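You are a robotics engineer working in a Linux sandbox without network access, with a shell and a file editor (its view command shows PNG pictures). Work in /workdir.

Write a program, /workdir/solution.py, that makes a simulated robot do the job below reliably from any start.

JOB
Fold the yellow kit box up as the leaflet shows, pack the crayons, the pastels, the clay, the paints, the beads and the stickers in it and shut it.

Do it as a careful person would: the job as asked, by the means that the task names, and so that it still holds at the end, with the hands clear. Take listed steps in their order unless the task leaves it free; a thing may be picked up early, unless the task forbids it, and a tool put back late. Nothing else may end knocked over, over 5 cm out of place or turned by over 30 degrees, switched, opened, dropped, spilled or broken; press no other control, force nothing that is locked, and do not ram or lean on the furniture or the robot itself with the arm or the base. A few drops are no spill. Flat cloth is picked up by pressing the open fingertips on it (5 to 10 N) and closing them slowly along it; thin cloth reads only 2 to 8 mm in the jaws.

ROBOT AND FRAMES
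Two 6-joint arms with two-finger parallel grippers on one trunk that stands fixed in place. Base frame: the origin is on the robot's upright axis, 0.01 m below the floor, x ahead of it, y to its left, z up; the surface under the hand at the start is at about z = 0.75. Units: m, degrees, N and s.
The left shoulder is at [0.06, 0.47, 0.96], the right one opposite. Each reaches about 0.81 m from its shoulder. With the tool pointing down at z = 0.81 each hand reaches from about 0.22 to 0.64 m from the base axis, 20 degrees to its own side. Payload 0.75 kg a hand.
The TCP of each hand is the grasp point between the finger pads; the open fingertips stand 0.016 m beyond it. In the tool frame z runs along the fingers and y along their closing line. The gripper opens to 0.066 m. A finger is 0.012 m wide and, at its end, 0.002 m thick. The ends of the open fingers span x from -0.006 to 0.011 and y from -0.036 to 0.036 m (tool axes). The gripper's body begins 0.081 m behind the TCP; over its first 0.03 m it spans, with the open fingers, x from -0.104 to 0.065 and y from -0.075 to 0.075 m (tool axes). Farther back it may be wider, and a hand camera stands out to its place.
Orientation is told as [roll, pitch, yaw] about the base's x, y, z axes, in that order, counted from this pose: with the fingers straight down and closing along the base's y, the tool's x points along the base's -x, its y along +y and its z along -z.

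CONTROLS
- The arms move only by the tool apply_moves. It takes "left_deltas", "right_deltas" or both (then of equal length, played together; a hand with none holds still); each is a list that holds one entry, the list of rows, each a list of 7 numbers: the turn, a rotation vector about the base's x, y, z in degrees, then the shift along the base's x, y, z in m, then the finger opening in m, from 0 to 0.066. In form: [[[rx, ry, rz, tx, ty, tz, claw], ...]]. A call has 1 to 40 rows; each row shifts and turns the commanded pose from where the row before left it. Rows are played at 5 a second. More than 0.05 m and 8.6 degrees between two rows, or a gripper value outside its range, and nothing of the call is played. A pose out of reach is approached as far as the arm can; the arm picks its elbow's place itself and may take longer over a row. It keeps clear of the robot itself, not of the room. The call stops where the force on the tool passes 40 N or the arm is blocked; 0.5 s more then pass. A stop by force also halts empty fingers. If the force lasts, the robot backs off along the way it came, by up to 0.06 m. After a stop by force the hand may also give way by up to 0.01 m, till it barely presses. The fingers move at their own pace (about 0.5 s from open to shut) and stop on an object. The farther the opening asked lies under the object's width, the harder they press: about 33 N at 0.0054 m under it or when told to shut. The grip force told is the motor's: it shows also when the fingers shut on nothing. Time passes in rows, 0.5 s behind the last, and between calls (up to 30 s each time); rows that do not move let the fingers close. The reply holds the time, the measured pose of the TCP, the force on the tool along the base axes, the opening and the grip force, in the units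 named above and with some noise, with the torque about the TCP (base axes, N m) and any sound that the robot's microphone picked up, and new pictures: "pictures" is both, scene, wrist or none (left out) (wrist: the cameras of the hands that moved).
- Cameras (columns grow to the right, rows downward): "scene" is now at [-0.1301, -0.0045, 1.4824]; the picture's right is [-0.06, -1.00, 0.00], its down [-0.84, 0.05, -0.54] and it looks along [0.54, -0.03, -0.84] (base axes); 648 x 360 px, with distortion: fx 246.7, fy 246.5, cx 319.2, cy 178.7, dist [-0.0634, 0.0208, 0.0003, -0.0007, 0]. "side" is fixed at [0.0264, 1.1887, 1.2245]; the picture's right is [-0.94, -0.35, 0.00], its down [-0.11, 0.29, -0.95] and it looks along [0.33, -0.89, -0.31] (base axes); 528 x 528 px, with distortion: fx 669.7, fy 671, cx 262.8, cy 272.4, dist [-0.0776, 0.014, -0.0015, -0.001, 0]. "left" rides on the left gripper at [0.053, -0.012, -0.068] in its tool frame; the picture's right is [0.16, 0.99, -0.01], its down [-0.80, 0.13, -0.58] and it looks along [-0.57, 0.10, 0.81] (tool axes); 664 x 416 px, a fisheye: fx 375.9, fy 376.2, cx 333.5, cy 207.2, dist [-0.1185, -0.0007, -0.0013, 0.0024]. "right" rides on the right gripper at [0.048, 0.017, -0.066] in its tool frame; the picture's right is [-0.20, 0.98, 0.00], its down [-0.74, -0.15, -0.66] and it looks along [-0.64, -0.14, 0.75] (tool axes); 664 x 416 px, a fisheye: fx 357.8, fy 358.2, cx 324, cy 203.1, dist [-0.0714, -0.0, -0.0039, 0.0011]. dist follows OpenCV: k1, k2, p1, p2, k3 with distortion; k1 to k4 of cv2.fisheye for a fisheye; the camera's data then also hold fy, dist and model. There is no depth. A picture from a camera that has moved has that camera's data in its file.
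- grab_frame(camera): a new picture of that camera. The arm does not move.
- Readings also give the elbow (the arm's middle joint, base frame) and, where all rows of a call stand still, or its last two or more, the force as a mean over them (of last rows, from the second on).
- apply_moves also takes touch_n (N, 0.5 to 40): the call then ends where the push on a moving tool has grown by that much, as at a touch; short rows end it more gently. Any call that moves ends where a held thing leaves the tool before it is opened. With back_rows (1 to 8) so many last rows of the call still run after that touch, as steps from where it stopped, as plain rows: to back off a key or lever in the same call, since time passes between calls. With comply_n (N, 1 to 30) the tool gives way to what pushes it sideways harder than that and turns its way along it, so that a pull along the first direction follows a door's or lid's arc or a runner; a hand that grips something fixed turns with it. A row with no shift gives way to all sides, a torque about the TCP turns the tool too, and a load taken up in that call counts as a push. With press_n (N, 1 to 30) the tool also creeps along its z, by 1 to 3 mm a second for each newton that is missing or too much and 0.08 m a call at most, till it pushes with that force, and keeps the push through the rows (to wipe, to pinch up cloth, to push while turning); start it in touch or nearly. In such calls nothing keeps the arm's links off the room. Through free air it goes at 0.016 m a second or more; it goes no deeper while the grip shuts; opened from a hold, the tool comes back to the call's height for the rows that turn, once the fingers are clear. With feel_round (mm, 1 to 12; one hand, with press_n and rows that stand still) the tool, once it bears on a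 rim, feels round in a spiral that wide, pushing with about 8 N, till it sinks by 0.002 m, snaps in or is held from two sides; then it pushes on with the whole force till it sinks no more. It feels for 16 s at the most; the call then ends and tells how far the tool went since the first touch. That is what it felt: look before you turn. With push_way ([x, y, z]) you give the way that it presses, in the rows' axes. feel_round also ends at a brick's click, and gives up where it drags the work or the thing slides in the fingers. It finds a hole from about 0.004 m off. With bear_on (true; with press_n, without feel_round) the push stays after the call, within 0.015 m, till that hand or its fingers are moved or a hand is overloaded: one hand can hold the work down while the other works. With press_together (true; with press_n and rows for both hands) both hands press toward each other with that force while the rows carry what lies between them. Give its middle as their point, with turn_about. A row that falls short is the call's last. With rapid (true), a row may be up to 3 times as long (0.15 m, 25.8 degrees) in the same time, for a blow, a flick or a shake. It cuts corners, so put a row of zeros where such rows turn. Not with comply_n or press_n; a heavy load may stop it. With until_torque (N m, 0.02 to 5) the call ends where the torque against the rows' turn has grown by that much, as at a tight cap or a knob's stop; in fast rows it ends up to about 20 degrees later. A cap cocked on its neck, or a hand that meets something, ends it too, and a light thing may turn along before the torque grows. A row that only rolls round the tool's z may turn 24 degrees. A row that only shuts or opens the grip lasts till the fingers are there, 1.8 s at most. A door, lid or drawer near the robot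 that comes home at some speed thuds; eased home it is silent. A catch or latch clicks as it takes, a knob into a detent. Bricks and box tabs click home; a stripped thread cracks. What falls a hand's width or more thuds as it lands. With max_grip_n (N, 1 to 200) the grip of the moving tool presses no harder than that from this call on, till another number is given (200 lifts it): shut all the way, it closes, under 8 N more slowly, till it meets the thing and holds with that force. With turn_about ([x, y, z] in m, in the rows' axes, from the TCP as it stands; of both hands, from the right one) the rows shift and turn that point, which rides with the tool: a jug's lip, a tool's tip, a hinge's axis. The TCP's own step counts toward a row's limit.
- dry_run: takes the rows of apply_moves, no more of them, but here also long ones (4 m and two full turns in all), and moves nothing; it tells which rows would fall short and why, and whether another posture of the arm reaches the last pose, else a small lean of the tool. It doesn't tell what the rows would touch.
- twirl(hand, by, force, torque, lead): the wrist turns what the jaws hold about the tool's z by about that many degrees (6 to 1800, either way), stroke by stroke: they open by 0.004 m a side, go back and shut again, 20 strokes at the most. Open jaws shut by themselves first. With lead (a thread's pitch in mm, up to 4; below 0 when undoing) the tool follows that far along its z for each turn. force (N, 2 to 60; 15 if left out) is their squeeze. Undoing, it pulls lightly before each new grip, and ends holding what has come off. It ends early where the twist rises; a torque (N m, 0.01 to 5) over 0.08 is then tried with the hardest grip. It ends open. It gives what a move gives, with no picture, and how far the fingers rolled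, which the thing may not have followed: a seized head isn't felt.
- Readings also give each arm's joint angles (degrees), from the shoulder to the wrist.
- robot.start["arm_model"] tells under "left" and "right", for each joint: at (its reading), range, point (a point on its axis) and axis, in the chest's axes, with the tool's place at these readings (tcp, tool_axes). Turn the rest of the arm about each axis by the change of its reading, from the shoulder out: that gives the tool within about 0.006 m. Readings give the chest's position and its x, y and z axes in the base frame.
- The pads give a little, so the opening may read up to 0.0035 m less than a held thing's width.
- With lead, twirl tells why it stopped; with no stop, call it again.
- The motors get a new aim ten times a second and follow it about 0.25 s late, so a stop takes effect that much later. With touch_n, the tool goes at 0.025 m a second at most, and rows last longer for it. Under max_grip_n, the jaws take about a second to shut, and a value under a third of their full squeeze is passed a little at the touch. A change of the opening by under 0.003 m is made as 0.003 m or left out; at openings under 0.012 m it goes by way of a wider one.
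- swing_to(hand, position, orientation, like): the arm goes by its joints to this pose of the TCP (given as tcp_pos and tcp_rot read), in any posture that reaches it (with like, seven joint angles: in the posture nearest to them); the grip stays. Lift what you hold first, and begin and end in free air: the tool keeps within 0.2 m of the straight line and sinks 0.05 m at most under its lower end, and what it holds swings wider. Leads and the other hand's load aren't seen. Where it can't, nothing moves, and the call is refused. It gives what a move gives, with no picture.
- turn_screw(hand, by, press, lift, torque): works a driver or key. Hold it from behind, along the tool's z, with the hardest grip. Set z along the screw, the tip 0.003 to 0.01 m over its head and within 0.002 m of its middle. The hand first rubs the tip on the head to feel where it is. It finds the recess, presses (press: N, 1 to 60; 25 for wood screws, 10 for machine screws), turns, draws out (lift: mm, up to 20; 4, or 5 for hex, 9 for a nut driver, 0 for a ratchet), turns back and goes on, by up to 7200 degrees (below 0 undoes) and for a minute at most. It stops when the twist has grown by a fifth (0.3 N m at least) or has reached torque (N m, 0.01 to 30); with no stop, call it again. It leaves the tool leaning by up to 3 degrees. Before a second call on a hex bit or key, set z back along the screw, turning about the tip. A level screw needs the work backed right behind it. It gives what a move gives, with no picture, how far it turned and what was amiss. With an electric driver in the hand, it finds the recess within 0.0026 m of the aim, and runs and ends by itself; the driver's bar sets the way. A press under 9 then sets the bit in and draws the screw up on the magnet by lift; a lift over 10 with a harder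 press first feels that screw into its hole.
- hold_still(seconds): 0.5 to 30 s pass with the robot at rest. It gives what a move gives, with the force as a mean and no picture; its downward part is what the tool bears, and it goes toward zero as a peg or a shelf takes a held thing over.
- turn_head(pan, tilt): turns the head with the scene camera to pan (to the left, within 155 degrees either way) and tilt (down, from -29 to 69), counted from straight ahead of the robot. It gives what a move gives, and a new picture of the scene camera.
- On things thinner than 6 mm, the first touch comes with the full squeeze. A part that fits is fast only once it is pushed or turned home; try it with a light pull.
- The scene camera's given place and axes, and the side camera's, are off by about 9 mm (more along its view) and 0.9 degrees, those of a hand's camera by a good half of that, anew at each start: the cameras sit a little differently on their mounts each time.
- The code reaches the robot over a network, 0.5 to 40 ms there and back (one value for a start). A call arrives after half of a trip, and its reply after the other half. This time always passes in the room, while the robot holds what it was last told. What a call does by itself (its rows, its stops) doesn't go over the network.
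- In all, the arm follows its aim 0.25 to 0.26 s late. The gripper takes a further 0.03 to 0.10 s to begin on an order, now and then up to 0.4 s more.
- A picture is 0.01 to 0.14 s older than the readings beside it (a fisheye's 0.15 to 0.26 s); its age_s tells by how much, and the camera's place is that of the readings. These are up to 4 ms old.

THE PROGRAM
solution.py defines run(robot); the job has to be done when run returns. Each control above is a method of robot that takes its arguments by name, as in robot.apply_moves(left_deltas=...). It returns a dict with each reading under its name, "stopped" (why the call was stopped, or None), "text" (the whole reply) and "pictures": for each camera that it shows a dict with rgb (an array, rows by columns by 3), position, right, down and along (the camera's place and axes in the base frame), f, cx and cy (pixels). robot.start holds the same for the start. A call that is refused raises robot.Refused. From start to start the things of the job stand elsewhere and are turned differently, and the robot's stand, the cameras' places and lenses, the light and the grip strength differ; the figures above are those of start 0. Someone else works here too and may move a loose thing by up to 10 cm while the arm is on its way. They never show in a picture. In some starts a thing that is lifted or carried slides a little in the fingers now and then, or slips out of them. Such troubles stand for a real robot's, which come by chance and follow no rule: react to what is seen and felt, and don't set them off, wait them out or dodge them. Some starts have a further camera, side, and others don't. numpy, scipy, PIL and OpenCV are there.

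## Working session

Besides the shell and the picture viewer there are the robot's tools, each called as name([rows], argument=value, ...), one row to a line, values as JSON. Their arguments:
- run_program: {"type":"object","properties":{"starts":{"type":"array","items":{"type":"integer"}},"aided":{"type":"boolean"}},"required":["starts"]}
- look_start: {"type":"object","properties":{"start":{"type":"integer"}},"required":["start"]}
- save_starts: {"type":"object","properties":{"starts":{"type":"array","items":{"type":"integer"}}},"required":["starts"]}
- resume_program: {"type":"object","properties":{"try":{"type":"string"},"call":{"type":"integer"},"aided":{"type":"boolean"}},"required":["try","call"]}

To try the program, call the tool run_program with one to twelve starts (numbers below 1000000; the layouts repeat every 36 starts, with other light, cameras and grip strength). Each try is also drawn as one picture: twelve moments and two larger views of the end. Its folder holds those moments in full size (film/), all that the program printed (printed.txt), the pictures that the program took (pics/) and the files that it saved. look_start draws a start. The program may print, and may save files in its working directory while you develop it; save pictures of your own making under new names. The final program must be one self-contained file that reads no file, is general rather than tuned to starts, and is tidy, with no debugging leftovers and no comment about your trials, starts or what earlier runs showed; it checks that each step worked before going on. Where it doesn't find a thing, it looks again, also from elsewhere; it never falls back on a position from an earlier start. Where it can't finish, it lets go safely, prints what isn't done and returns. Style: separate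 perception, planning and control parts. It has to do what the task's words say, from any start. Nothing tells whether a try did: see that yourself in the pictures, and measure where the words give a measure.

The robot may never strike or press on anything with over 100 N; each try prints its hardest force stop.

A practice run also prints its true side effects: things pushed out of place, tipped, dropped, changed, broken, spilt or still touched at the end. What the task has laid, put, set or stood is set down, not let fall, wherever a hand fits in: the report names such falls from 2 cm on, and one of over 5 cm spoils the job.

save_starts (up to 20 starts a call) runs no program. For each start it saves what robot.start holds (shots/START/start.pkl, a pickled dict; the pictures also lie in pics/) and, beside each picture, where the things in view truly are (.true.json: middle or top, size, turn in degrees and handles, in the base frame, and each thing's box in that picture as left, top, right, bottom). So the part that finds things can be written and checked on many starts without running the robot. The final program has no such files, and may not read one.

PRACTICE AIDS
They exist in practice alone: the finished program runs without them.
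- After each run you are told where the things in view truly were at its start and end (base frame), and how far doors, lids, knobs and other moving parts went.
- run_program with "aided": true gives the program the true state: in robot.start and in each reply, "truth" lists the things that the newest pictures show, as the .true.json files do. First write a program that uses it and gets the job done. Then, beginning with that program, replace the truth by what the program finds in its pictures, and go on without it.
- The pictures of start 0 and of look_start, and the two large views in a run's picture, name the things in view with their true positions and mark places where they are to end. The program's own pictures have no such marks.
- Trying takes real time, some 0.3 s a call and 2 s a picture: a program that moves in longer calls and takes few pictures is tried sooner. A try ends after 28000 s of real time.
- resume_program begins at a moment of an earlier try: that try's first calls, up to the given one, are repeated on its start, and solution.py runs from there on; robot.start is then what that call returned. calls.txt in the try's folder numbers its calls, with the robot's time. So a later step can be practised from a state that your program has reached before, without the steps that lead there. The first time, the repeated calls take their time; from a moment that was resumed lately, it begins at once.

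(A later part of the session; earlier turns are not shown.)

run_program(starts=[0,1,4,11,13,20,22,24], aided=true)

```text
start 0: the program ran to its end; ended at 95 s after 40 calls; force stops 0; side effects: none; picture: runs/024_start0/film.png
truly, at the start (base frame, m): yellow kit box middle [0.501, 0.004, 0.751], turned 168.0 degrees; crayons middle [0.517, 0.389, 0.759], turned -29.0 degrees; yellow kit box inside top [0.501, 0.002, 0.753], turned 168.0 degrees; pastels middle [0.38, -0.4, 0.759], turned -83.0 degrees; clay middle [0.572, -0.48, 0.761], turned 84.0 degrees; paints middle [0.473, -0.439, 0.758], turned 89.0 degrees; beads middle [0.35, 0.239, 0.761], turned 116.0 degrees; stickers middle [0.608, 0.299, 0.758], turned -93.0 degrees; yellow kit box right front ear middle [0.407, 0.144, 0.751], turned to -0.0 degrees (shut 90.0, open 0.0); yellow kit box right side middle [0.382, 0.029, 0.751], turned to 0.0 degrees (shut 90.0, open 0.0); yellow kit box right lid wing middle [0.344, -0.199, 0.751], turned to 0.0 degrees (shut 90.0, open 0.0); yellow kit box right back ear middle [0.358, -0.085, 0.751], turned to 0.0 degrees (shut 90.0, open 0.0); yellow kit box lid middle [0.453, -0.22, 0.751], turned to 0.0 degrees (shut 90.0, open 0.0); yellow kit box back wall middle [0.477, -0.111, 0.751], turned to -0.0 degrees (shut 90.0, open 0.0); yellow kit box front wall middle [0.526, 0.118, 0.751], turned to -0.0 degrees (shut 90.0, open 0.0); yellow kit box wall top middle [0.532, 0.145, 0.751], turned to -0.0 degrees (shut 90.0, open 0.0)
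truly, at the end (base frame, m): yellow kit box middle [0.502, 0.004, 0.751], turned 168.0 degrees; crayons middle [0.517, 0.389, 0.759], turned -29.0 degrees; yellow kit box inside top [0.502, 0.002, 0.753], turned 168.0 degrees; pastels middle [0.38, -0.4, 0.759], turned -83.0 degrees; clay middle [0.572, -0.48, 0.761], turned 84.0 degrees; paints middle [0.473, -0.439, 0.758], turned 89.0 degrees; beads middle [0.35, 0.239, 0.761], turned 116.0 degrees; stickers middle [0.608, 0.299, 0.758], turned -93.0 degrees; yellow kit box lid flap middle [0.432, -0.324, 0.751], turned to 0.2 degrees (shut 90.0, open 0.0); yellow kit box lid middle [0.454, -0.22, 0.751], turned to 0.0 degrees (shut 90.0, open 0.0); yellow kit box left lid wing middle [0.563, -0.246, 0.751], turned to 0.1 degrees (shut 90.0, open 0.0); yellow kit box right lid wing middle [0.345, -0.2, 0.751], turned to 0.1 degrees (shut 90.0, open 0.0); yellow kit box back wall middle [0.478, -0.11, 0.751], turned to -0.0 degrees (shut 90.0, open 0.0); yellow kit box left back ear middle [0.596, -0.135, 0.751], turned to 0.0 degrees (shut 90.0, open 0.0); yellow kit box right back ear middle [0.359, -0.085, 0.751], turned to 0.0 degrees (shut 90.0, open 0.0); kit box leaflet middle [0.746, -0.178, 0.883], turned -108.0 degrees
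truly, parts that move: yellow kit box right front ear turns from 90 (shut) to 0 (open) degrees: -0 at the start, -0 to -0 on the way, -0 at the end; yellow kit box right side turns from 90 (shut) to 0 (open) degrees: 0 at the start, 0 to 0 on the way, 0 at the end; yellow kit box right lid wing turns from 90 (shut) to 0 (open) degrees: 0 at the start, 0 to 0.1 on the way, 0.1 at the end; yellow kit box right back ear turns from 90 (shut) to 0 (open) degrees: 0 at the start, 0 to 0 on the way, 0 at the end; yellow kit box lid turns from 90 (shut) to 0 (open) degrees: 0 at the start, 0 to 0 on the way, 0 at the end; yellow kit box back wall turns from 90 (shut) to 0 (open) degrees: -0 at the start, -0 to -0 on the way, -0 at the end; yellow kit box front wall turns from 90 (shut) to 0 (open) degrees: -0 at the start, -0 to -0 on the way, -0 at the end; yellow kit box wall top turns from 90 (shut) to 0 (open) degrees: -0 at the start, -0 to -0 on the way, -0 at the end

start 1: the program ran to its end; ended at 111 s after 50 calls; force stops 0; side effects: none; picture: runs/024_start1/film.png
truly, at the start (base frame, m): yellow kit box middle [0.439, 0.0, 0.75], turned -169.0 degrees; crayons middle [0.403, 0.405, 0.757], turned -76.0 degrees; yellow kit box inside top [0.44, -0.002, 0.752], turned -169.0 degrees; pastels middle [0.587, 0.298, 0.758], turned -150.0 degrees; clay middle [0.333, -0.355, 0.76], turned 172.0 degrees; paints middle [0.335, 0.305, 0.758], turned -150.0 degrees; beads middle [0.621, -0.319, 0.759], turned -76.0 degrees; stickers middle [0.584, -0.494, 0.756], turned -10.0 degrees; yellow kit box right back ear middle [0.342, -0.138, 0.75], turned to 0.0 degrees (shut 90.0, open 0.0); yellow kit box right lid wing middle [0.374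, -0.249, 0.75], turned to 0.0 degrees (shut 90.0, open 0.0); yellow kit box back wall middle [0.462, -0.115, 0.75], turned to -0.0 degrees (shut 90.0, open 0.0); yellow kit box lid middle [0.483, -0.225, 0.75], turned to 0.0 degrees (shut 90.0, open 0.0); yellow kit box right front ear middle [0.298, 0.092, 0.75], turned to -0.0 degrees (shut 90.0, open 0.0); yellow kit box front wall middle [0.417, 0.114, 0.75], turned to -0.0 degrees (shut 90.0, open 0.0); yellow kit box wall top middle [0.412, 0.142, 0.75], turned to -0.0 degrees (shut 90.0, open 0.0); yellow kit box inner wall middle [0.407, 0.17, 0.75], turned to 0.0 degrees (shut 90.0, open 0.0)
truly, at the end (base frame, m): yellow kit box middle [0.44, -0.002, 0.75], turned -169.0 degrees; crayons middle [0.403, 0.405, 0.757], turned -76.0 degrees; yellow kit box inside top [0.44, -0.004, 0.752], turned -169.0 degrees; pastels middle [0.587, 0.298, 0.758], turned -150.0 degrees; clay middle [0.333, -0.355, 0.76], turned 172.0 degrees; paints middle [0.335, 0.305, 0.758], turned -150.0 degrees; beads middle [0.621, -0.319, 0.759], turned -76.0 degrees; stickers middle [0.584, -0.494, 0.756], turned -10.0 degrees; yellow kit box lid flap middle [0.503, -0.332, 0.751], turned to 1.3 degrees (shut 90.0, open 0.0); yellow kit box lid middle [0.483, -0.227, 0.75], turned to 0.0 degrees (shut 90.0, open 0.0); yellow kit box left lid wing middle [0.593, -0.209, 0.75], turned to 0.1 degrees (shut 90.0, open 0.0); yellow kit box right lid wing middle [0.374, -0.251, 0.75], turned to 0.1 degrees (shut 90.0, open 0.0); yellow kit box back wall middle [0.462, -0.117, 0.75], turned to -0.0 degrees (shut 90.0, open 0.0); yellow kit box left back ear middle [0.581, -0.094, 0.751], turned to 0.0 degrees (shut 90.0, open 0.0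); yellow kit box right back ear middle [0.343, -0.14, 0.75], turned to 0.0 degrees (shut 90.0, open 0.0); kit box leaflet middle [0.785, -0.116, 0.881], turned -97.0 degrees
truly, parts that move: yellow kit box right back ear turns from 90 (shut) to 0 (open) degrees: 0 at the start, 0 to 0 on the way, 0 at the end; yellow kit box right lid wing turns from 90 (shut) to 0 (open) degrees: 0 at the start, 0 to 0.1 on the way, 0.1 at the end; yellow kit box back wall turns from 90 (shut) to 0 (open) degrees: -0 at the start, -0 to -0 on the way, -0 at the end; yellow kit box lid turns from 90 (shut) to 0 (open) degrees: 0 at the start, 0 to 0 on the way, 0 at the end; yellow kit box right front ear turns from 90 (shut) to 0 (open) degrees: -0 at the start, -0 to -0 on the way, 0 at the end; yellow kit box front wall turns from 90 (shut) to 0 (open) degrees: -0 at the start, -0 to -0 on the way, 0 at the end; yellow kit box wall top turns from 90 (shut) to 0 (open) degrees: -0 at the start, -0 to -0 on the way, -0 at the end; yellow kit box inner wall turns from 90 (shut) to 0 (open) degrees: 0 at the start, 0 to 0 on the way, -0 at the end

start 4: the program ran to its end; ended at 104 s after 46 calls; force stops 1, the hardest at 44 N; side effects: none; picture: runs/024_start4/film.png
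truly, at the start (base frame, m): yellow kit box middle [0.296, -0.051, 0.735], turned -151.0 degrees; crayons middle [0.324, 0.395, 0.742], turned 34.0 degrees; yellow kit box inside top [0.297, -0.052, 0.736], turned -151.0 degrees; pastels middle [0.637, -0.304, 0.743], turned -82.0 degrees; clay middle [0.279, 0.207, 0.743], turned -84.0 degrees; paints middle [0.25, -0.437, 0.742], turned 141.0 degrees; beads middle [0.424, 0.338, 0.744], turned -88.0 degrees; stickers middle [0.317, -0.549, 0.742], turned -4.0 degrees; yellow kit box left front ear middle [0.345, 0.111, 0.735], turned to -0.0 degrees (shut 90.0, open 0.0); yellow kit box left side middle [0.402, 0.008, 0.735], turned to 0.0 degrees (shut 90.0, open 0.0); yellow kit box front wall middle [0.239, 0.051, 0.735], turned to -0.0 degrees (shut 90.0, open 0.0); yellow kit box wall top middle [0.225, 0.076, 0.735], turned to -0.0 degrees (shut 90.0, open 0.0); yellow kit box inner wall middle [0.212, 0.101, 0.735], turned to 0.0 degrees (shut 90.0, open 0.0); yellow kit box back wall middle [0.353, -0.153, 0.735], turned to -0.0 degrees (shut 90.0, open 0.0); yellow kit box lid middle [0.407, -0.25, 0.735], turned to 0.0 degrees (shut 90.0, open 0.0); yellow kit box left back ear middle [0.458, -0.093, 0.735], turned to 0.0 degrees (shut 90.0, open 0.0)
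truly, at the end (base frame, m): yellow kit box middle [0.296, -0.051, 0.735], turned -151.0 degrees; crayons middle [0.324, 0.395, 0.742], turned 34.0 degrees; yellow kit box inside top [0.297, -0.052, 0.736], turned -151.0 degrees; pastels middle [0.637, -0.304, 0.743], turned -82.0 degrees; clay middle [0.279, 0.207, 0.743], turned -84.0 degrees; paints middle [0.25, -0.437, 0.742], turned 141.0 degrees; beads middle [0.424, 0.338, 0.744], turned -88.0 degrees; stickers middle [0.317, -0.549, 0.742], turned -4.0 degrees; yellow kit box lid flap middle [0.459, -0.344, 0.735], turned to 0.0 degrees (shut 90.0, open 0.0); yellow kit box lid middle [0.407, -0.25, 0.735], turned to 0.0 degrees (shut 90.0, open 0.0); yellow kit box right lid wing middle [0.311, -0.307, 0.735], turned to -0.0 degrees (shut 90.0, open 0.0); yellow kit box left lid wing middle [0.506, -0.199, 0.735], turned to 0.0 degrees (shut 90.0, open 0.0); yellow kit box back wall middle [0.353, -0.153, 0.735], turned to -0.0 degrees (shut 90.0, open 0.0); yellow kit box right back ear middle [0.246, -0.211, 0.735], turned to 0.0 degrees (shut 90.0, open 0.0); yellow kit box left back ear middle [0.458, -0.093, 0.735], turned to 0.0 degrees (shut 90.0, open 0.0); yellow kit box right side middle [0.189, -0.11, 0.735], turned to 0.0 degrees (shut 90.0, open 0.0)
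truly, parts that move: yellow kit box left front ear turns from 90 (shut) to 0 (open) degrees: -0 at the start, -0 to -0 on the way, 0 at the end; yellow kit box left side turns from 90 (shut) to 0 (open) degrees: 0 at the start, 0 to 12 on the way, 0 at the end; yellow kit box front wall turns from 90 (shut) to 0 (open) degrees: -0 at the start, -0 to -0 on the way, 0 at the end; yellow kit box wall top turns from 90 (shut) to 0 (open) degrees: -0 at the start, -0 to -0 on the way, -0 at the end; yellow kit box inner wall turns from 90 (shut) to 0 (open) degrees: 0 at the start, 0 to 0 on the way, -0 at the end; yellow kit box back wall turns from 90 (shut) to 0 (open) degrees: -0 at the start, -0 to -0 on the way, -0 at the end; yellow kit box lid turns from 90 (shut) to 0 (open) degrees: 0 at the start, 0 to 0 on the way, 0 at the end; yellow kit box left back ear turns from 90 (shut) to 0 (open) degrees: 0 at the start, 0 to 0 on the way, 0 at the end

start 11: the program ran to its end; ended at 86 s after 40 calls; force stops 1, the hardest at 52 N; side effects: kit box lid is still touched; picture: runs/024_start11/film.png
truly, at the start (base frame, m): yellow kit box middle [0.462, 0.087, 0.74], turned 138.0 degrees; crayons middle [0.295, 0.301, 0.748], turned 38.0 degrees; yellow kit box inside top [0.461, 0.085, 0.742], turned 138.0 degrees; pastels middle [0.447, -0.481, 0.748], turned -43.0 degrees; clay middle [0.304, 0.409, 0.749], turned 113.0 degrees; paints middle [0.386, 0.33, 0.747], turned 92.0 degrees; beads middle [0.459, -0.277, 0.749], turned 24.0 degrees; stickers middle [0.319, -0.374, 0.746], turned -167.0 degrees; yellow kit box lid middle [0.309, -0.083, 0.74], turned to 0.0 degrees (shut 90.0, open 0.0); yellow kit box left lid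 wing middle [0.39, -0.16, 0.74], turned to 0.0 degrees (shut 90.0, open 0.0); yellow kit box lid flap middle [0.238, -0.162, 0.74], turned to 0.0 degrees (shut 90.0, open 0.0); yellow kit box right side middle [0.372, 0.168, 0.74], turned to 0.0 degrees (shut 90.0, open 0.0); yellow kit box right back ear middle [0.294, 0.082, 0.74], turned to 0.0 degrees (shut 90.0, open 0.0); yellow kit box back wall middle [0.384, 0.0, 0.74], turned to -0.0 degrees (shut 90.0, open 0.0); yellow kit box left back ear middle [0.474, -0.081, 0.74], turned to 0.0 degrees (shut 90.0, open 0.0); yellow kit box right lid wing middle [0.224, -0.011, 0.74], turned to 0.0 degrees (shut 90.0, open 0.0)
truly, at the end (base frame, m): yellow kit box middle [0.462, 0.087, 0.74], turned 138.0 degrees; crayons middle [0.295, 0.301, 0.748], turned 38.0 degrees; yellow kit box inside top [0.461, 0.086, 0.742], turned 138.0 degrees; pastels middle [0.447, -0.481, 0.748], turned -43.0 degrees; clay middle [0.304, 0.409, 0.749], turned 113.0 degrees; paints middle [0.386, 0.33, 0.747], turned 92.0 degrees; beads middle [0.459, -0.277, 0.749], turned 24.0 degrees; stickers middle [0.319, -0.374, 0.746], turned -167.0 degrees; yellow kit box lid flap middle [0.238, -0.162, 0.74], turned to 0.1 degrees (shut 90.0, open 0.0); yellow kit box lid middle [0.309, -0.083, 0.74], turned to 0.0 degrees (shut 90.0, open 0.0); yellow kit box left lid wing middle [0.39, -0.16, 0.74], turned to 0.1 degrees (shut 90.0, open 0.0); yellow kit box right lid wing middle [0.224, -0.01, 0.74], turned to 0.0 degrees (shut 90.0, open 0.0); yellow kit box back wall middle [0.384, 0.0, 0.74], turned to -0.0 degrees (shut 90.0, open 0.0); yellow kit box left back ear middle [0.475, -0.081, 0.74], turned to -0.0 degrees (shut 90.0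, open 0.0); yellow kit box right back ear middle [0.294, 0.082, 0.74], turned to 0.0 degrees (shut 90.0, open 0.0); yellow kit box left side middle [0.552, 0.006, 0.74], turned to 0.0 degrees (shut 90.0, open 0.0)
truly, parts that move: yellow kit box lid turns from 90 (shut) to 0 (open) degrees: 0 at the start, 0 to 0 on the way, 0 at the end; yellow kit box left lid wing turns from 90 (shut) to 0 (open) degrees: 0 at the start, 0 to 0.1 on the way, 0.1 at the end; yellow kit box lid flap turns from 90 (shut) to 0 (open) degrees: 0 at the start, 0 to 0.1 on the way, 0.1 at the end; yellow kit box right side turns from 90 (shut) to 0 (open) degrees: 0 at the start, 0 to 0 on the way, 0 at the end; yellow kit box right back ear turns from 90 (shut) to 0 (open) degrees: 0 at the start, 0 to 0 on the way, 0 at the end; yellow kit box back wall turns from 90 (shut) to 0 (open) degrees: -0 at the start, -0 to -0 on the way, -0 at the end; yellow kit box left back ear turns from 90 (shut) to 0 (open) degrees: 0 at the start, 0 to 0 on the way, -0 at the end; yellow kit box right lid wing turns from 90 (shut) to 0 (open) degrees: 0 at the start, 0 to 0 on the way, 0 at the end

start 13: the program ran to its end; ended at 93 s after 39 calls; force stops 0; side effects: none; picture: runs/024_start13/film.png
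truly, at the start (base frame, m): yellow kit box middle [0.427, 0.007, 0.742], turned 177.0 degrees; crayons middle [0.321, -0.401, 0.75], turned 152.0 degrees; yellow kit box inside top [0.427, 0.005, 0.744], turned 177.0 degrees; pastels middle [0.453, -0.433, 0.75], turned 82.0 degrees; clay middle [0.381, 0.391, 0.751], turned -132.0 degrees; paints middle [0.679, -0.338, 0.75], turned 122.0 degrees; beads middle [0.411, 0.242, 0.751], turned -165.0 degrees; stickers middle [0.261, 0.245, 0.749], turned -24.0 degrees; yellow kit box right front ear middle [0.311, 0.13, 0.742], turned to -0.0 degrees (shut 90.0, open 0.0); yellow kit box right back ear middle [0.3, -0.104, 0.742], turned to 0.0 degrees (shut 90.0, open 0.0); yellow kit box front wall middle [0.433, 0.123, 0.742], turned to -0.0 degrees (shut 90.0, open 0.0); yellow kit box wall top middle [0.434, 0.152, 0.742], turned to -0.0 degrees (shut 90.0, open 0.0); yellow kit box inner wall middle [0.435, 0.179, 0.742], turned to 0.0 degrees (shut 90.0, open 0.0); yellow kit box right side middle [0.305, 0.012, 0.742], turned to 0.0 degrees (shut 90.0, open 0.0); yellow kit box right lid wing middle [0.304, -0.219, 0.742], turned to 0.0 degrees (shut 90.0, open 0.0); yellow kit box back wall middle [0.421, -0.11, 0.742], turned to -0.0 degrees (shut 90.0, open 0.0)
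truly, at the end (base frame, m): yellow kit box middle [0.427, 0.005, 0.742], turned 177.0 degrees; crayons middle [0.321, -0.401, 0.75], turned 152.0 degrees; yellow kit box inside top [0.427, 0.004, 0.744], turned 177.0 degrees; pastels middle [0.453, -0.433, 0.75], turned 82.0 degrees; clay middle [0.381, 0.391, 0.751], turned -132.0 degrees; paints middle [0.679, -0.338, 0.75], turned 122.0 degrees; beads middle [0.411, 0.242, 0.751], turned -165.0 degrees; stickers middle [0.261, 0.245, 0.749], turned -24.0 degrees; yellow kit box lid flap middle [0.411, -0.329, 0.742], turned to 0.1 degrees (shut 90.0, open 0.0); yellow kit box lid middle [0.416, -0.223, 0.742], turned to 0.0 degrees (shut 90.0, open 0.0); yellow kit box left lid wing middle [0.527, -0.231, 0.742], turned to 0.1 degrees (shut 90.0, open 0.0); yellow kit box right lid wing middle [0.304, -0.221, 0.742], turned to 0.0 degrees (shut 90.0, open 0.0); yellow kit box back wall middle [0.421, -0.111, 0.742], turned to -0.0 degrees (shut 90.0, open 0.0); yellow kit box left back ear middle [0.543, -0.117, 0.742], turned to 0.0 degrees (shut 90.0, open 0.0); yellow kit box right back ear middle [0.3, -0.105, 0.742], turned to -0.0 degrees (shut 90.0, open 0.0); yellow kit box left side middle [0.549, 0.0, 0.742], turned to 0.0 degrees (shut 90.0, open 0.0)
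truly, parts that move: yellow kit box right front ear turns from 90 (shut) to 0 (open) degrees: -0 at the start, -0 to -0 on the way, -0 at the end; yellow kit box right back ear turns from 90 (shut) to 0 (open) degrees: 0 at the start, 0 to 0 on the way, -0 at the end; yellow kit box front wall turns from 90 (shut) to 0 (open) degrees: -0 at the start, -0 to -0 on the way, -0 at the end; yellow kit box wall top turns from 90 (shut) to 0 (open) degrees: -0 at the start, -0 to -0 on the way, -0 at the end; yellow kit box inner wall turns from 90 (shut) to 0 (open) degrees: 0 at the start, 0 to 0 on the way, 0 at the end; yellow kit box right side turns from 90 (shut) to 0 (open) degrees: 0 at the start, 0 to 0 on the way, 0 at the end; yellow kit box right lid wing turns from 90 (shut) to 0 (open) degrees: 0 at the start, 0 to 0 on the way, 0 at the end; yellow kit box back wall turns from 90 (shut) to 0 (open) degrees: -0 at the start, -0 to -0 on the way, -0 at the end

start 20: the program ran to its end; ended at 82 s after 35 calls; force stops 1, the hardest at 55 N; side effects: none; picture: runs/024_start20/film.png
truly, at the start (base frame, m): yellow kit box middle [0.361, -0.043, 0.739], turned 153.0 degrees; crayons middle [0.273, 0.444, 0.746], turned 61.0 degrees; yellow kit box inside top [0.36, -0.044, 0.74], turned 153.0 degrees; pastels middle [0.626, -0.38, 0.747], turned -55.0 degrees; clay middle [0.513, 0.419, 0.749], turned 107.0 degrees; paints middle [0.651, -0.174, 0.746], turned -61.0 degrees; beads middle [0.41, -0.449, 0.748], turned -64.0 degrees; stickers middle [0.273, 0.293, 0.745], turned 165.0 degrees; yellow kit box left back ear middle [0.415, -0.202, 0.739], turned to 0.0 degrees (shut 90.0, open 0.0); yellow kit box back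 wall middle [0.307, -0.146, 0.739], turned to -0.0 degrees (shut 90.0, open 0.0); yellow kit box left side middle [0.469, -0.098, 0.739], turned to 0.0 degrees (shut 90.0, open 0.0); yellow kit box left lid wing middle [0.354, -0.3, 0.739], turned to 0.0 degrees (shut 90.0, open 0.0); yellow kit box right front ear middle [0.306, 0.118, 0.739], turned to -0.0 degrees (shut 90.0, open 0.0); yellow kit box lid middle [0.256, -0.246, 0.739], turned to -0.0 degrees (shut 90.0, open 0.0); yellow kit box wall top middle [0.427, 0.086, 0.739], turned to -0.0 degrees (shut 90.0, open 0.0); yellow kit box inner wall middle [0.44, 0.111, 0.739], turned to -0.0 degrees (shut 90.0, open 0.0)
truly, at the end (base frame, m): yellow kit box middle [0.361, -0.043, 0.739], turned 153.0 degrees; crayons middle [0.273, 0.444, 0.746], turned 61.0 degrees; yellow kit box inside top [0.36, -0.044, 0.74], turned 153.0 degrees; pastels middle [0.626, -0.38, 0.747], turned -55.0 degrees; clay middle [0.513, 0.419, 0.749], turned 107.0 degrees; paints middle [0.651, -0.174, 0.746], turned -61.0 degrees; beads middle [0.41, -0.449, 0.748], turned -64.0 degrees; stickers middle [0.273, 0.293, 0.745], turned 165.0 degrees; yellow kit box lid flap middle [0.207, -0.341, 0.739], turned to 0.0 degrees (shut 90.0, open 0.0); yellow kit box lid middle [0.256, -0.246, 0.739], turned to 0.0 degrees (shut 90.0, open 0.0); yellow kit box left lid wing middle [0.354, -0.3, 0.739], turned to 0.0 degrees (shut 90.0, open 0.0); yellow kit box right lid wing middle [0.155, -0.197, 0.739], turned to 0.0 degrees (shut 90.0, open 0.0); yellow kit box back wall middle [0.307, -0.146, 0.739], turned to -0.0 degrees (shut 90.0, open 0.0); yellow kit box left back ear middle [0.415, -0.202, 0.739], turned to 0.0 degrees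 (shut 90.0, open 0.0); yellow kit box right back ear middle [0.199, -0.09, 0.739], turned to 0.0 degrees (shut 90.0, open 0.0); yellow kit box left side middle [0.469, -0.098, 0.739], turned to -0.0 degrees (shut 90.0, open 0.0)
truly, parts that move: yellow kit box left back ear turns from 90 (shut) to 0 (open) degrees: 0 at the start, 0 to 0 on the way, 0 at the end; yellow kit box back wall turns from 90 (shut) to 0 (open) degrees: -0 at the start, -0 to -0 on the way, -0 at the end; yellow kit box left side turns from 90 (shut) to 0 (open) degrees: 0 at the start, 0 to 0 on the way, -0 at the end; yellow kit box left lid wing turns from 90 (shut) to 0 (open) degrees: 0 at the start, 0 to 0 on the way, 0 at the end; yellow kit box right front ear turns from 90 (shut) to 0 (open) degrees: -0 at the start, -0 to -0 on the way, -0 at the end; yellow kit box lid turns from 90 (shut) to 0 (open) degrees: -0 at the start, -0 to -0 on the way, 0 at the end; yellow kit box wall top turns from 90 (shut) to 0 (open) degrees: -0 at the start, -0 to -0 on the way, -0 at the end; yellow kit box inner wall turns from 90 (shut) to 0 (open) degrees: -0 at the start, -0 to -0 on the way, -0 at the end

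start 22: the program ran to its end; ended at 114 s after 55 calls; force stops 0; side effects: none; picture: runs/024_start22/film.png
truly, at the start (base frame, m): yellow kit box middle [0.364, 0.208, 0.736], turned -179.0 degrees; crayons middle [0.417, 0.517, 0.743], turned 122.0 degrees; yellow kit box inside top [0.364, 0.207, 0.738], turned -179.0 degrees; pastels middle [0.438, -0.211, 0.744], turned 129.0 degrees; clay middle [0.269, 0.457, 0.745], turned 68.0 degrees; paints middle [0.242, 0.55, 0.744], turned 112.0 degrees; beads middle [0.388, -0.304, 0.745], turned -6.0 degrees; stickers middle [0.543, -0.378, 0.743], turned 26.0 degrees; yellow kit box front wall middle [0.363, 0.325, 0.736], turned to -0.0 degrees (shut 90.0, open 0.0); yellow kit box wall top middle [0.363, 0.353, 0.736], turned to -0.0 degrees (shut 90.0, open 0.0); yellow kit box inner wall middle [0.362, 0.381, 0.736], turned to 0.0 degrees (shut 90.0, open 0.0); yellow kit box left front ear middle [0.484, 0.327, 0.736], turned to -0.0 degrees (shut 90.0, open 0.0); yellow kit box right lid wing middle [0.256, -0.025, 0.736], turned to 0.0 degrees (shut 90.0, open 0.0); yellow kit box lid middle [0.367, -0.02, 0.736], turned to 0.0 degrees (shut 90.0, open 0.0); yellow kit box left side middle [0.486, 0.21, 0.736], turned to 0.0 degrees (shut 90.0, open 0.0); yellow kit box right front ear middle [0.241, 0.324, 0.736], turned to -0.0 degrees (shut 90.0, open 0.0)
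truly, at the end (base frame, m): yellow kit box middle [0.362, 0.207, 0.736], turned -179.0 degrees; crayons middle [0.417, 0.517, 0.743], turned 122.0 degrees; yellow kit box inside top [0.362, 0.205, 0.738], turned -179.0 degrees; pastels middle [0.438, -0.211, 0.744], turned 129.0 degrees; clay middle [0.269, 0.457, 0.745], turned 68.0 degrees; paints middle [0.242, 0.55, 0.744], turned 112.0 degrees; beads middle [0.388, -0.304, 0.745], turned -6.0 degrees; stickers middle [0.543, -0.378, 0.743], turned 26.0 degrees; yellow kit box lid flap middle [0.369, -0.128, 0.739], turned to 7.4 degrees (shut 90.0, open 0.0); yellow kit box lid middle [0.367, -0.021, 0.736], turned to 0.0 degrees (shut 90.0, open 0.0); yellow kit box right lid wing middle [0.255, -0.027, 0.736], turned to 0.1 degrees (shut 90.0, open 0.0); yellow kit box left lid wing middle [0.478, -0.022, 0.736], turned to 0.0 degrees (shut 90.0, open 0.0); yellow kit box back wall middle [0.365, 0.09, 0.736], turned to -0.0 degrees (shut 90.0, open 0.0); yellow kit box right back ear middle [0.243, 0.089, 0.736], turned to 0.0 degrees (shut 90.0, open 0.0); yellow kit box left back ear middle [0.486, 0.093, 0.736], turned to 0.0 degrees (shut 90.0, open 0.0); yellow kit box right side middle [0.241, 0.205, 0.736], turned to 0.0 degrees (shut 90.0, open 0.0)
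truly, parts that move: yellow kit box front wall turns from 90 (shut) to 0 (open) degrees: -0 at the start, -0 to -0 on the way, 0 at the end; yellow kit box wall top turns from 90 (shut) to 0 (open) degrees: -0 at the start, -0 to -0 on the way, -0 at the end; yellow kit box inner wall turns from 90 (shut) to 0 (open) degrees: 0 at the start, 0 to 0 on the way, 0 at the end; yellow kit box left front ear turns from 90 (shut) to 0 (open) degrees: -0 at the start, -0 to -0 on the way, 0 at the end; yellow kit box right lid wing turns from 90 (shut) to 0 (open) degrees: 0 at the start, 0 to 0.1 on the way, 0.1 at the end; yellow kit box lid turns from 90 (shut) to 0 (open) degrees: 0 at the start, 0 to 0 on the way, 0 at the end; yellow kit box left side turns from 90 (shut) to 0 (open) degrees: 0 at the start, 0 to 0 on the way, 0 at the end; yellow kit box right front ear turns from 90 (shut) to 0 (open) degrees: -0 at the start, -0 to -0 on the way, -0 at the end

start 24: the program ran to its end; ended at 96 s after 50 calls; force stops 0; side effects: none; picture: runs/024_start24/film.png
truly, at the start (base frame, m): yellow kit box middle [0.428, 0.062, 0.739], turned 136.0 degrees; crayons middle [0.34, -0.35, 0.746], turned -103.0 degrees; yellow kit box inside top [0.427, 0.06, 0.741], turned 136.0 degrees; pastels middle [0.562, -0.487, 0.747], turned 20.0 degrees; clay middle [0.345, 0.297, 0.749], turned -20.0 degrees; paints middle [0.494, -0.18, 0.747], turned -150.0 degrees; beads middle [0.559, 0.342, 0.748], turned -66.0 degrees; stickers middle [0.465, 0.313, 0.746], turned -123.0 degrees; yellow kit box lid middle [0.27, -0.103, 0.739], turned to -0.0 degrees (shut 90.0, open 0.0); yellow kit box back wall middle [0.347, -0.023, 0.739],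 turned to -0.0 degrees (shut 90.0, open 0.0); yellow kit box left lid wing middle [0.348, -0.183, 0.739], turned to 0.0 degrees (shut 90.0, open 0.0); yellow kit box left back ear middle [0.435, -0.106, 0.739], turned to 0.0 degrees (shut 90.0, open 0.0); yellow kit box right side middle [0.34, 0.146, 0.739], turned to 0.0 degrees (shut 90.0, open 0.0); yellow kit box right back ear middle [0.26, 0.062, 0.739], turned to 0.0 degrees (shut 90.0, open 0.0); yellow kit box lid flap middle [0.196, -0.18, 0.739], turned to 0.0 degrees (shut 90.0, open 0.0); yellow kit box right lid wing middle [0.187, -0.028, 0.739], turned to 0.0 degrees (shut 90.0, open 0.0)
truly, at the end (base frame, m): yellow kit box middle [0.428, 0.061, 0.739], turned 136.0 degrees; crayons middle [0.34, -0.35, 0.746], turned -103.0 degrees; yellow kit box inside top [0.426, 0.06, 0.741], turned 136.0 degrees; pastels middle [0.562, -0.487, 0.747], turned 20.0 degrees; clay middle [0.345, 0.297, 0.749], turned -20.0 degrees; paints middle [0.494, -0.18, 0.747], turned -150.0 degrees; beads middle [0.559, 0.342, 0.748], turned -66.0 degrees; stickers middle [0.465, 0.313, 0.746], turned -123.0 degrees; yellow kit box lid flap middle [0.196, -0.181, 0.742], turned to 7.7 degrees (shut 90.0, open 0.0); yellow kit box left lid wing middle [0.348, -0.183, 0.739], turned to 0.1 degrees (shut 90.0, open 0.0); yellow kit box lid middle [0.27, -0.103, 0.739], turned to 0.0 degrees (shut 90.0, open 0.0); yellow kit box right lid wing middle [0.187, -0.029, 0.739], turned to 0.0 degrees (shut 90.0, open 0.0); yellow kit box back wall middle [0.347, -0.023, 0.739], turned to -0.0 degrees (shut 90.0, open 0.0); yellow kit box left back ear middle [0.435, -0.107, 0.739], turned to 0.0 degrees (shut 90.0, open 0.0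); yellow kit box right back ear middle [0.26, 0.062, 0.739], turned to 0.0 degrees (shut 90.0, open 0.0); yellow kit box left side middle [0.516, -0.023, 0.739], turned to -0.0 degrees (shut 90.0, open 0.0)
truly, parts that move: yellow kit box lid turns from 90 (shut) to 0 (open) degrees: -0 at the start, -0 to -0 on the way, 0 at the end; yellow kit box back wall turns from 90 (shut) to 0 (open) degrees: -0 at the start, -0 to -0 on the way, -0 at the end; yellow kit box left lid wing turns from 90 (shut) to 0 (open) degrees: 0 at the start, 0 to 0.1 on the way, 0.1 at the end; yellow kit box left back ear turns from 90 (shut) to 0 (open) degrees: 0 at the start, 0 to 0 on the way, 0 at the end; yellow kit box right side turns from 90 (shut) to 0 (open) degrees: 0 at the start, 0 to 0 on the way, 0 at the end; yellow kit box right back ear turns from 90 (shut) to 0 (open) degrees: 0 at the start, 0 to 0 on the way, 0 at the end; yellow kit box lid flap turns from 90 (shut) to 0 (open) degrees: 0 at the start, 0 to 27.6 on the way, 7.7 at the end; yellow kit box right lid wing turns from 90 (shut) to 0 (open) degrees: 0 at the start, 0 to 0 on the way, 0 at the end
```

```bash
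cd /workdir && for d in runs/024_*; do echo "== $d"; cat $d/say.txt | cut -c1-330; done
```

```text
== runs/024_start0
[31] agreeing [385, 203, 153, 182, 251, 213, 107, 219, 155, 136, 246, 145, 262, 149, 134]
[31] == mark cal t 77.8
[31] table 0.7507 True [ 1.5 -1.2] [-1.1 -0.7] [ 1.8 -4.8] [-1.3 -1.8] [ 2.9 -0.5] [ 2. -2.]
[31] no plan left side
[39] lid flap {'along': -0.05, 'lean': 0, 'flip': -1} [3.  5.3] 60.3 46.6/0.1 a0.2
== runs/024_start1
[31] agreeing [384, 230, 177, 222, 221, 163, 155, 271, 144, 197, 315, 296, 221, 236, 219]
[31] == mark cal t 75.2
[31] table 0.7482 True [ 0.4 -1.4] [ 2.9 -1.7] [-0.8 -2.1] [ 0.9 -1.7] [ 1.4 -1.3] [-1.4 -1.5]
[41] left side {'along': -0.07, 'lean': -30, 'flip': 1} [-0.3  2. ] 63.8 49.8/1.3 a1.1
[49] lid flap {'along': 0, 'lean': 0, 'flip': -1} [2.4 4.8] 62.7 38.4/1.1 a1.3
== runs/024_start11
[30] agreeing [322, 187, 222, 159, 199, 200, 177, 253, 163, 126, 195, 165, 286, 101, 179]
[30] == mark cal t 69.7
[30] table 0.7391 True [1.9 1.8] [ 2.5 -5.7] [1.4 1.8] [-0.4  0.5] [ 3.3 -1.3] [ 2.  -3.5]
[30] no plan left side
[39] lid flap {'along': -0.05, 'lean': 0, 'flip': -1} [1.8 4.1] 58.5 48.4/3.1 a0.1
[40]    ! ['stops so far: 1, the hardest at 52 N', 'stopped in row 2 (right hand): the force on the tool passed its limit at 52 N (the readings are from after the stop); the commanded pose is now the measured one']
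[40] ^^^^^^^^^^^^
  File "solution.py", line 1539, in experiment
    R.say(n, W.choice, *s); j.play('leave', *both)
                            ~~~~~~^^^^^^^^^^^^^^^^
  File "solution.py", line 1348, in play
    return self.arms.move({plan.hand: plan.stroke[phase] for plan in plans if phase in plan.stroke}, **options)
           ~~~~~~~~~~~~~~^^^^^^^^^^^^^^^^^^^^^^^^^^^^^^^^^^^^^^^^^^^^^^^^^^^^^^^^^^^^^^^^^^^^^^^^^^^^^^^^^^^^^^
  File "solution.py", line 1221, in move
    return self.play({hand: part[1:] for hand, part in rows.items()}, rest, **options)
           ~~~~~~~~~^^^^^^^^^^^^^^^^^^^^^^^^^^^^^^^^^^^^^^^^^^^^^^^^^^^^^^^^^^^^^^^^^^
  File "solution.py", line 1201, in play
    raise Failure(reply["stopped"])
<run_path>.Failure: stopped in row 2 (right hand): the force on the tool passed its limit at 52 N (the readings are from after the stop); the commanded pose is now the measured one

== runs/024_start13
[30] agreeing [387, 219, 198, 188, 207, 231, 154, 121, 152, 137, 132, 267, 200, 185, 220]
[30] == mark cal t 74.2
[30] table 0.7436 True [-0.3 -2. ] [-0.8 -0.9] [2.8 0.9] [ 4.6 -1.8] [ 0.8 -0.5] [-0.4 -0.6]
[30] no plan left side
[38] lid flap {'along': -0.05, 'lean': 0, 'flip': -1} [2.8 5.3] 61.2 48.4/0.2 a0.1
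== runs/024_start20
[30] agreeing [262, 106, 174, 131, 175, 224, 131, 163, 198, 158, 204, 147, 184, 126, 175]
[30] == mark cal t 70.4
[30] table 0.7354 True [-0.9 -0.9] [3.  1.5] [0.6 2. ] [2.3 1.5] [ 5.8 -1.5] [-1.9 -1.1]
[30] no plan left side
[35]    ! ['stops so far: 1, the hardest at 55 N', 'stopped in row 4 (right hand): the force on the tool passed its limit at 55 N (the readings are from after the stop); the commanded pose is now the measured one']
[35] st=9, max_grip_n=5); s = [a.finger_heights(h)[::W.choice['flip']] / MM, '%.1f' % (S.width / MM)]; w0 = S.width
                    ~~~~~~^^^^^^^^^^^^^^^^^^^^^^^^
  File "solution.py", line 1348, in play
    return self.arms.move({plan.hand: plan.stroke[phase] for plan in plans if phase in plan.stroke}, **options)
           ~~~~~~~~~~~~~~^^^^^^^^^^^^^^^^^^^^^^^^^^^^^^^^^^^^^^^^^^^^^^^^^^^^^^^^^^^^^^^^^^^^^^^^^^^^^^^^^^^^^^
  File "solution.py", line 1221, in move
    return self.play({hand: part[1:] for hand, part in rows.items()}, rest, **options)
           ~~~~~~~~~^^^^^^^^^^^^^^^^^^^^^^^^^^^^^^^^^^^^^^^^^^^^^^^^^^^^^^^^^^^^^^^^^^
  File "solution.py", line 1201, in play
    raise Failure(reply["stopped"])
<run_path>.Failure: stopped in row 4 (right hand): the force on the tool passed its limit at 55 N (the readings are from after the stop); the commanded pose is now the measured one

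== runs/024_start22
[31] agreeing [345, 164, 283, 171, 308, 205, 129, 234, 274, 273, 258, 295, 215, 146, 124]
[31] == mark cal t 75.7
[31] table 0.7364 True [-0.3 -2.1] [-0.6 -1.9] [ 0.4 -0.4] [-0.8 -2.8] [-2.  -4.3] [ 4.5 -6.6]
[37] left side {'along': -0.04, 'lean': 0, 'flip': 1} [2.1 4.5] 59.2 52.1/2.4 a0.0
[54] lid flap {'along': 0.05, 'lean': 0, 'flip': -1} [2.8 5.1] 62.3 59.2/5.7 a7.4 59.2/5.4 59.2/5.3 58.9/4.7 58.9/4.5 58.6/4.2 58.3/3.7 58.0/6.4 57.7/5.7
== runs/024_start24
[30] agreeing [281, 170, 190, 78, 195, 191, 251, 122, 91, 209, 139, 185, 217, 64, 117]
[30] == mark cal t 70.6
[30] table 0.7394 True [ 2.6 -4.5] [ 3.2 -3. ] [0.1 0.6] [ 2.3 -2. ] [-1.9 -1.1] [0.1 0.1]
[30] no plan left side
[49] lid flap {'along': -0.05, 'lean': -30, 'flip': -1} [-0.7  4.1] 60.1 59.9/4.2 a7.9 59.8/3.5 59.5/3.4 59.4/5.8 59.3/5.4 59.2/5.2 58.9/4.6 58.8/4.0 58.2/2.7
== runs/024_start4
[30] agreeing [272, 104, 159, 209, 173, 123, 186, 91, 120, 124, 209, 235, 208, 157, 160]
[30] == mark cal t 73.6
[30] table 0.7339 True [3.4 2. ] [ 2.  -3.4] [ 1.4 -0.2] [-3.6 -0.2] [3.9 1.6] [-1.2 -1.3]
[41] left side {'along': -0.07, 'lean': 0, 'flip': 1} [-1.6  1.1] 60.6 60.4/4.5 a7.0 60.3/4.1 60.1/4.0 60.1/4.0 47.1/0.2
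[46]    ! ['stops so far: 1, the hardest at 44 N', 'stopped in row 4 (right hand): the force on the tool passed its limit at 44 N (the readings are from after the stop); the commanded pose is now the measured one']
[46] st=9, max_grip_n=5); s = [a.finger_heights(h)[::W.choice['flip']] / MM, '%.1f' % (S.width / MM)]; w0 = S.width
                    ~~~~~~^^^^^^^^^^^^^^^^^^^^^^^^
  File "solution.py", line 1348, in play
    return self.arms.move({plan.hand: plan.stroke[phase] for plan in plans if phase in plan.stroke}, **options)
           ~~~~~~~~~~~~~~^^^^^^^^^^^^^^^^^^^^^^^^^^^^^^^^^^^^^^^^^^^^^^^^^^^^^^^^^^^^^^^^^^^^^^^^^^^^^^^^^^^^^^
  File "solution.py", line 1221, in move
    return self.play({hand: part[1:] for hand, part in rows.items()}, rest, **options)
           ~~~~~~~~~^^^^^^^^^^^^^^^^^^^^^^^^^^^^^^^^^^^^^^^^^^^^^^^^^^^^^^^^^^^^^^^^^^
  File "solution.py", line 1201, in play
    raise Failure(reply["stopped"])
<run_path>.Failure: stopped in row 4 (right hand): the force on the tool passed its limit at 44 N (the readings are from after the stop); the commanded pose is now the measured one
```

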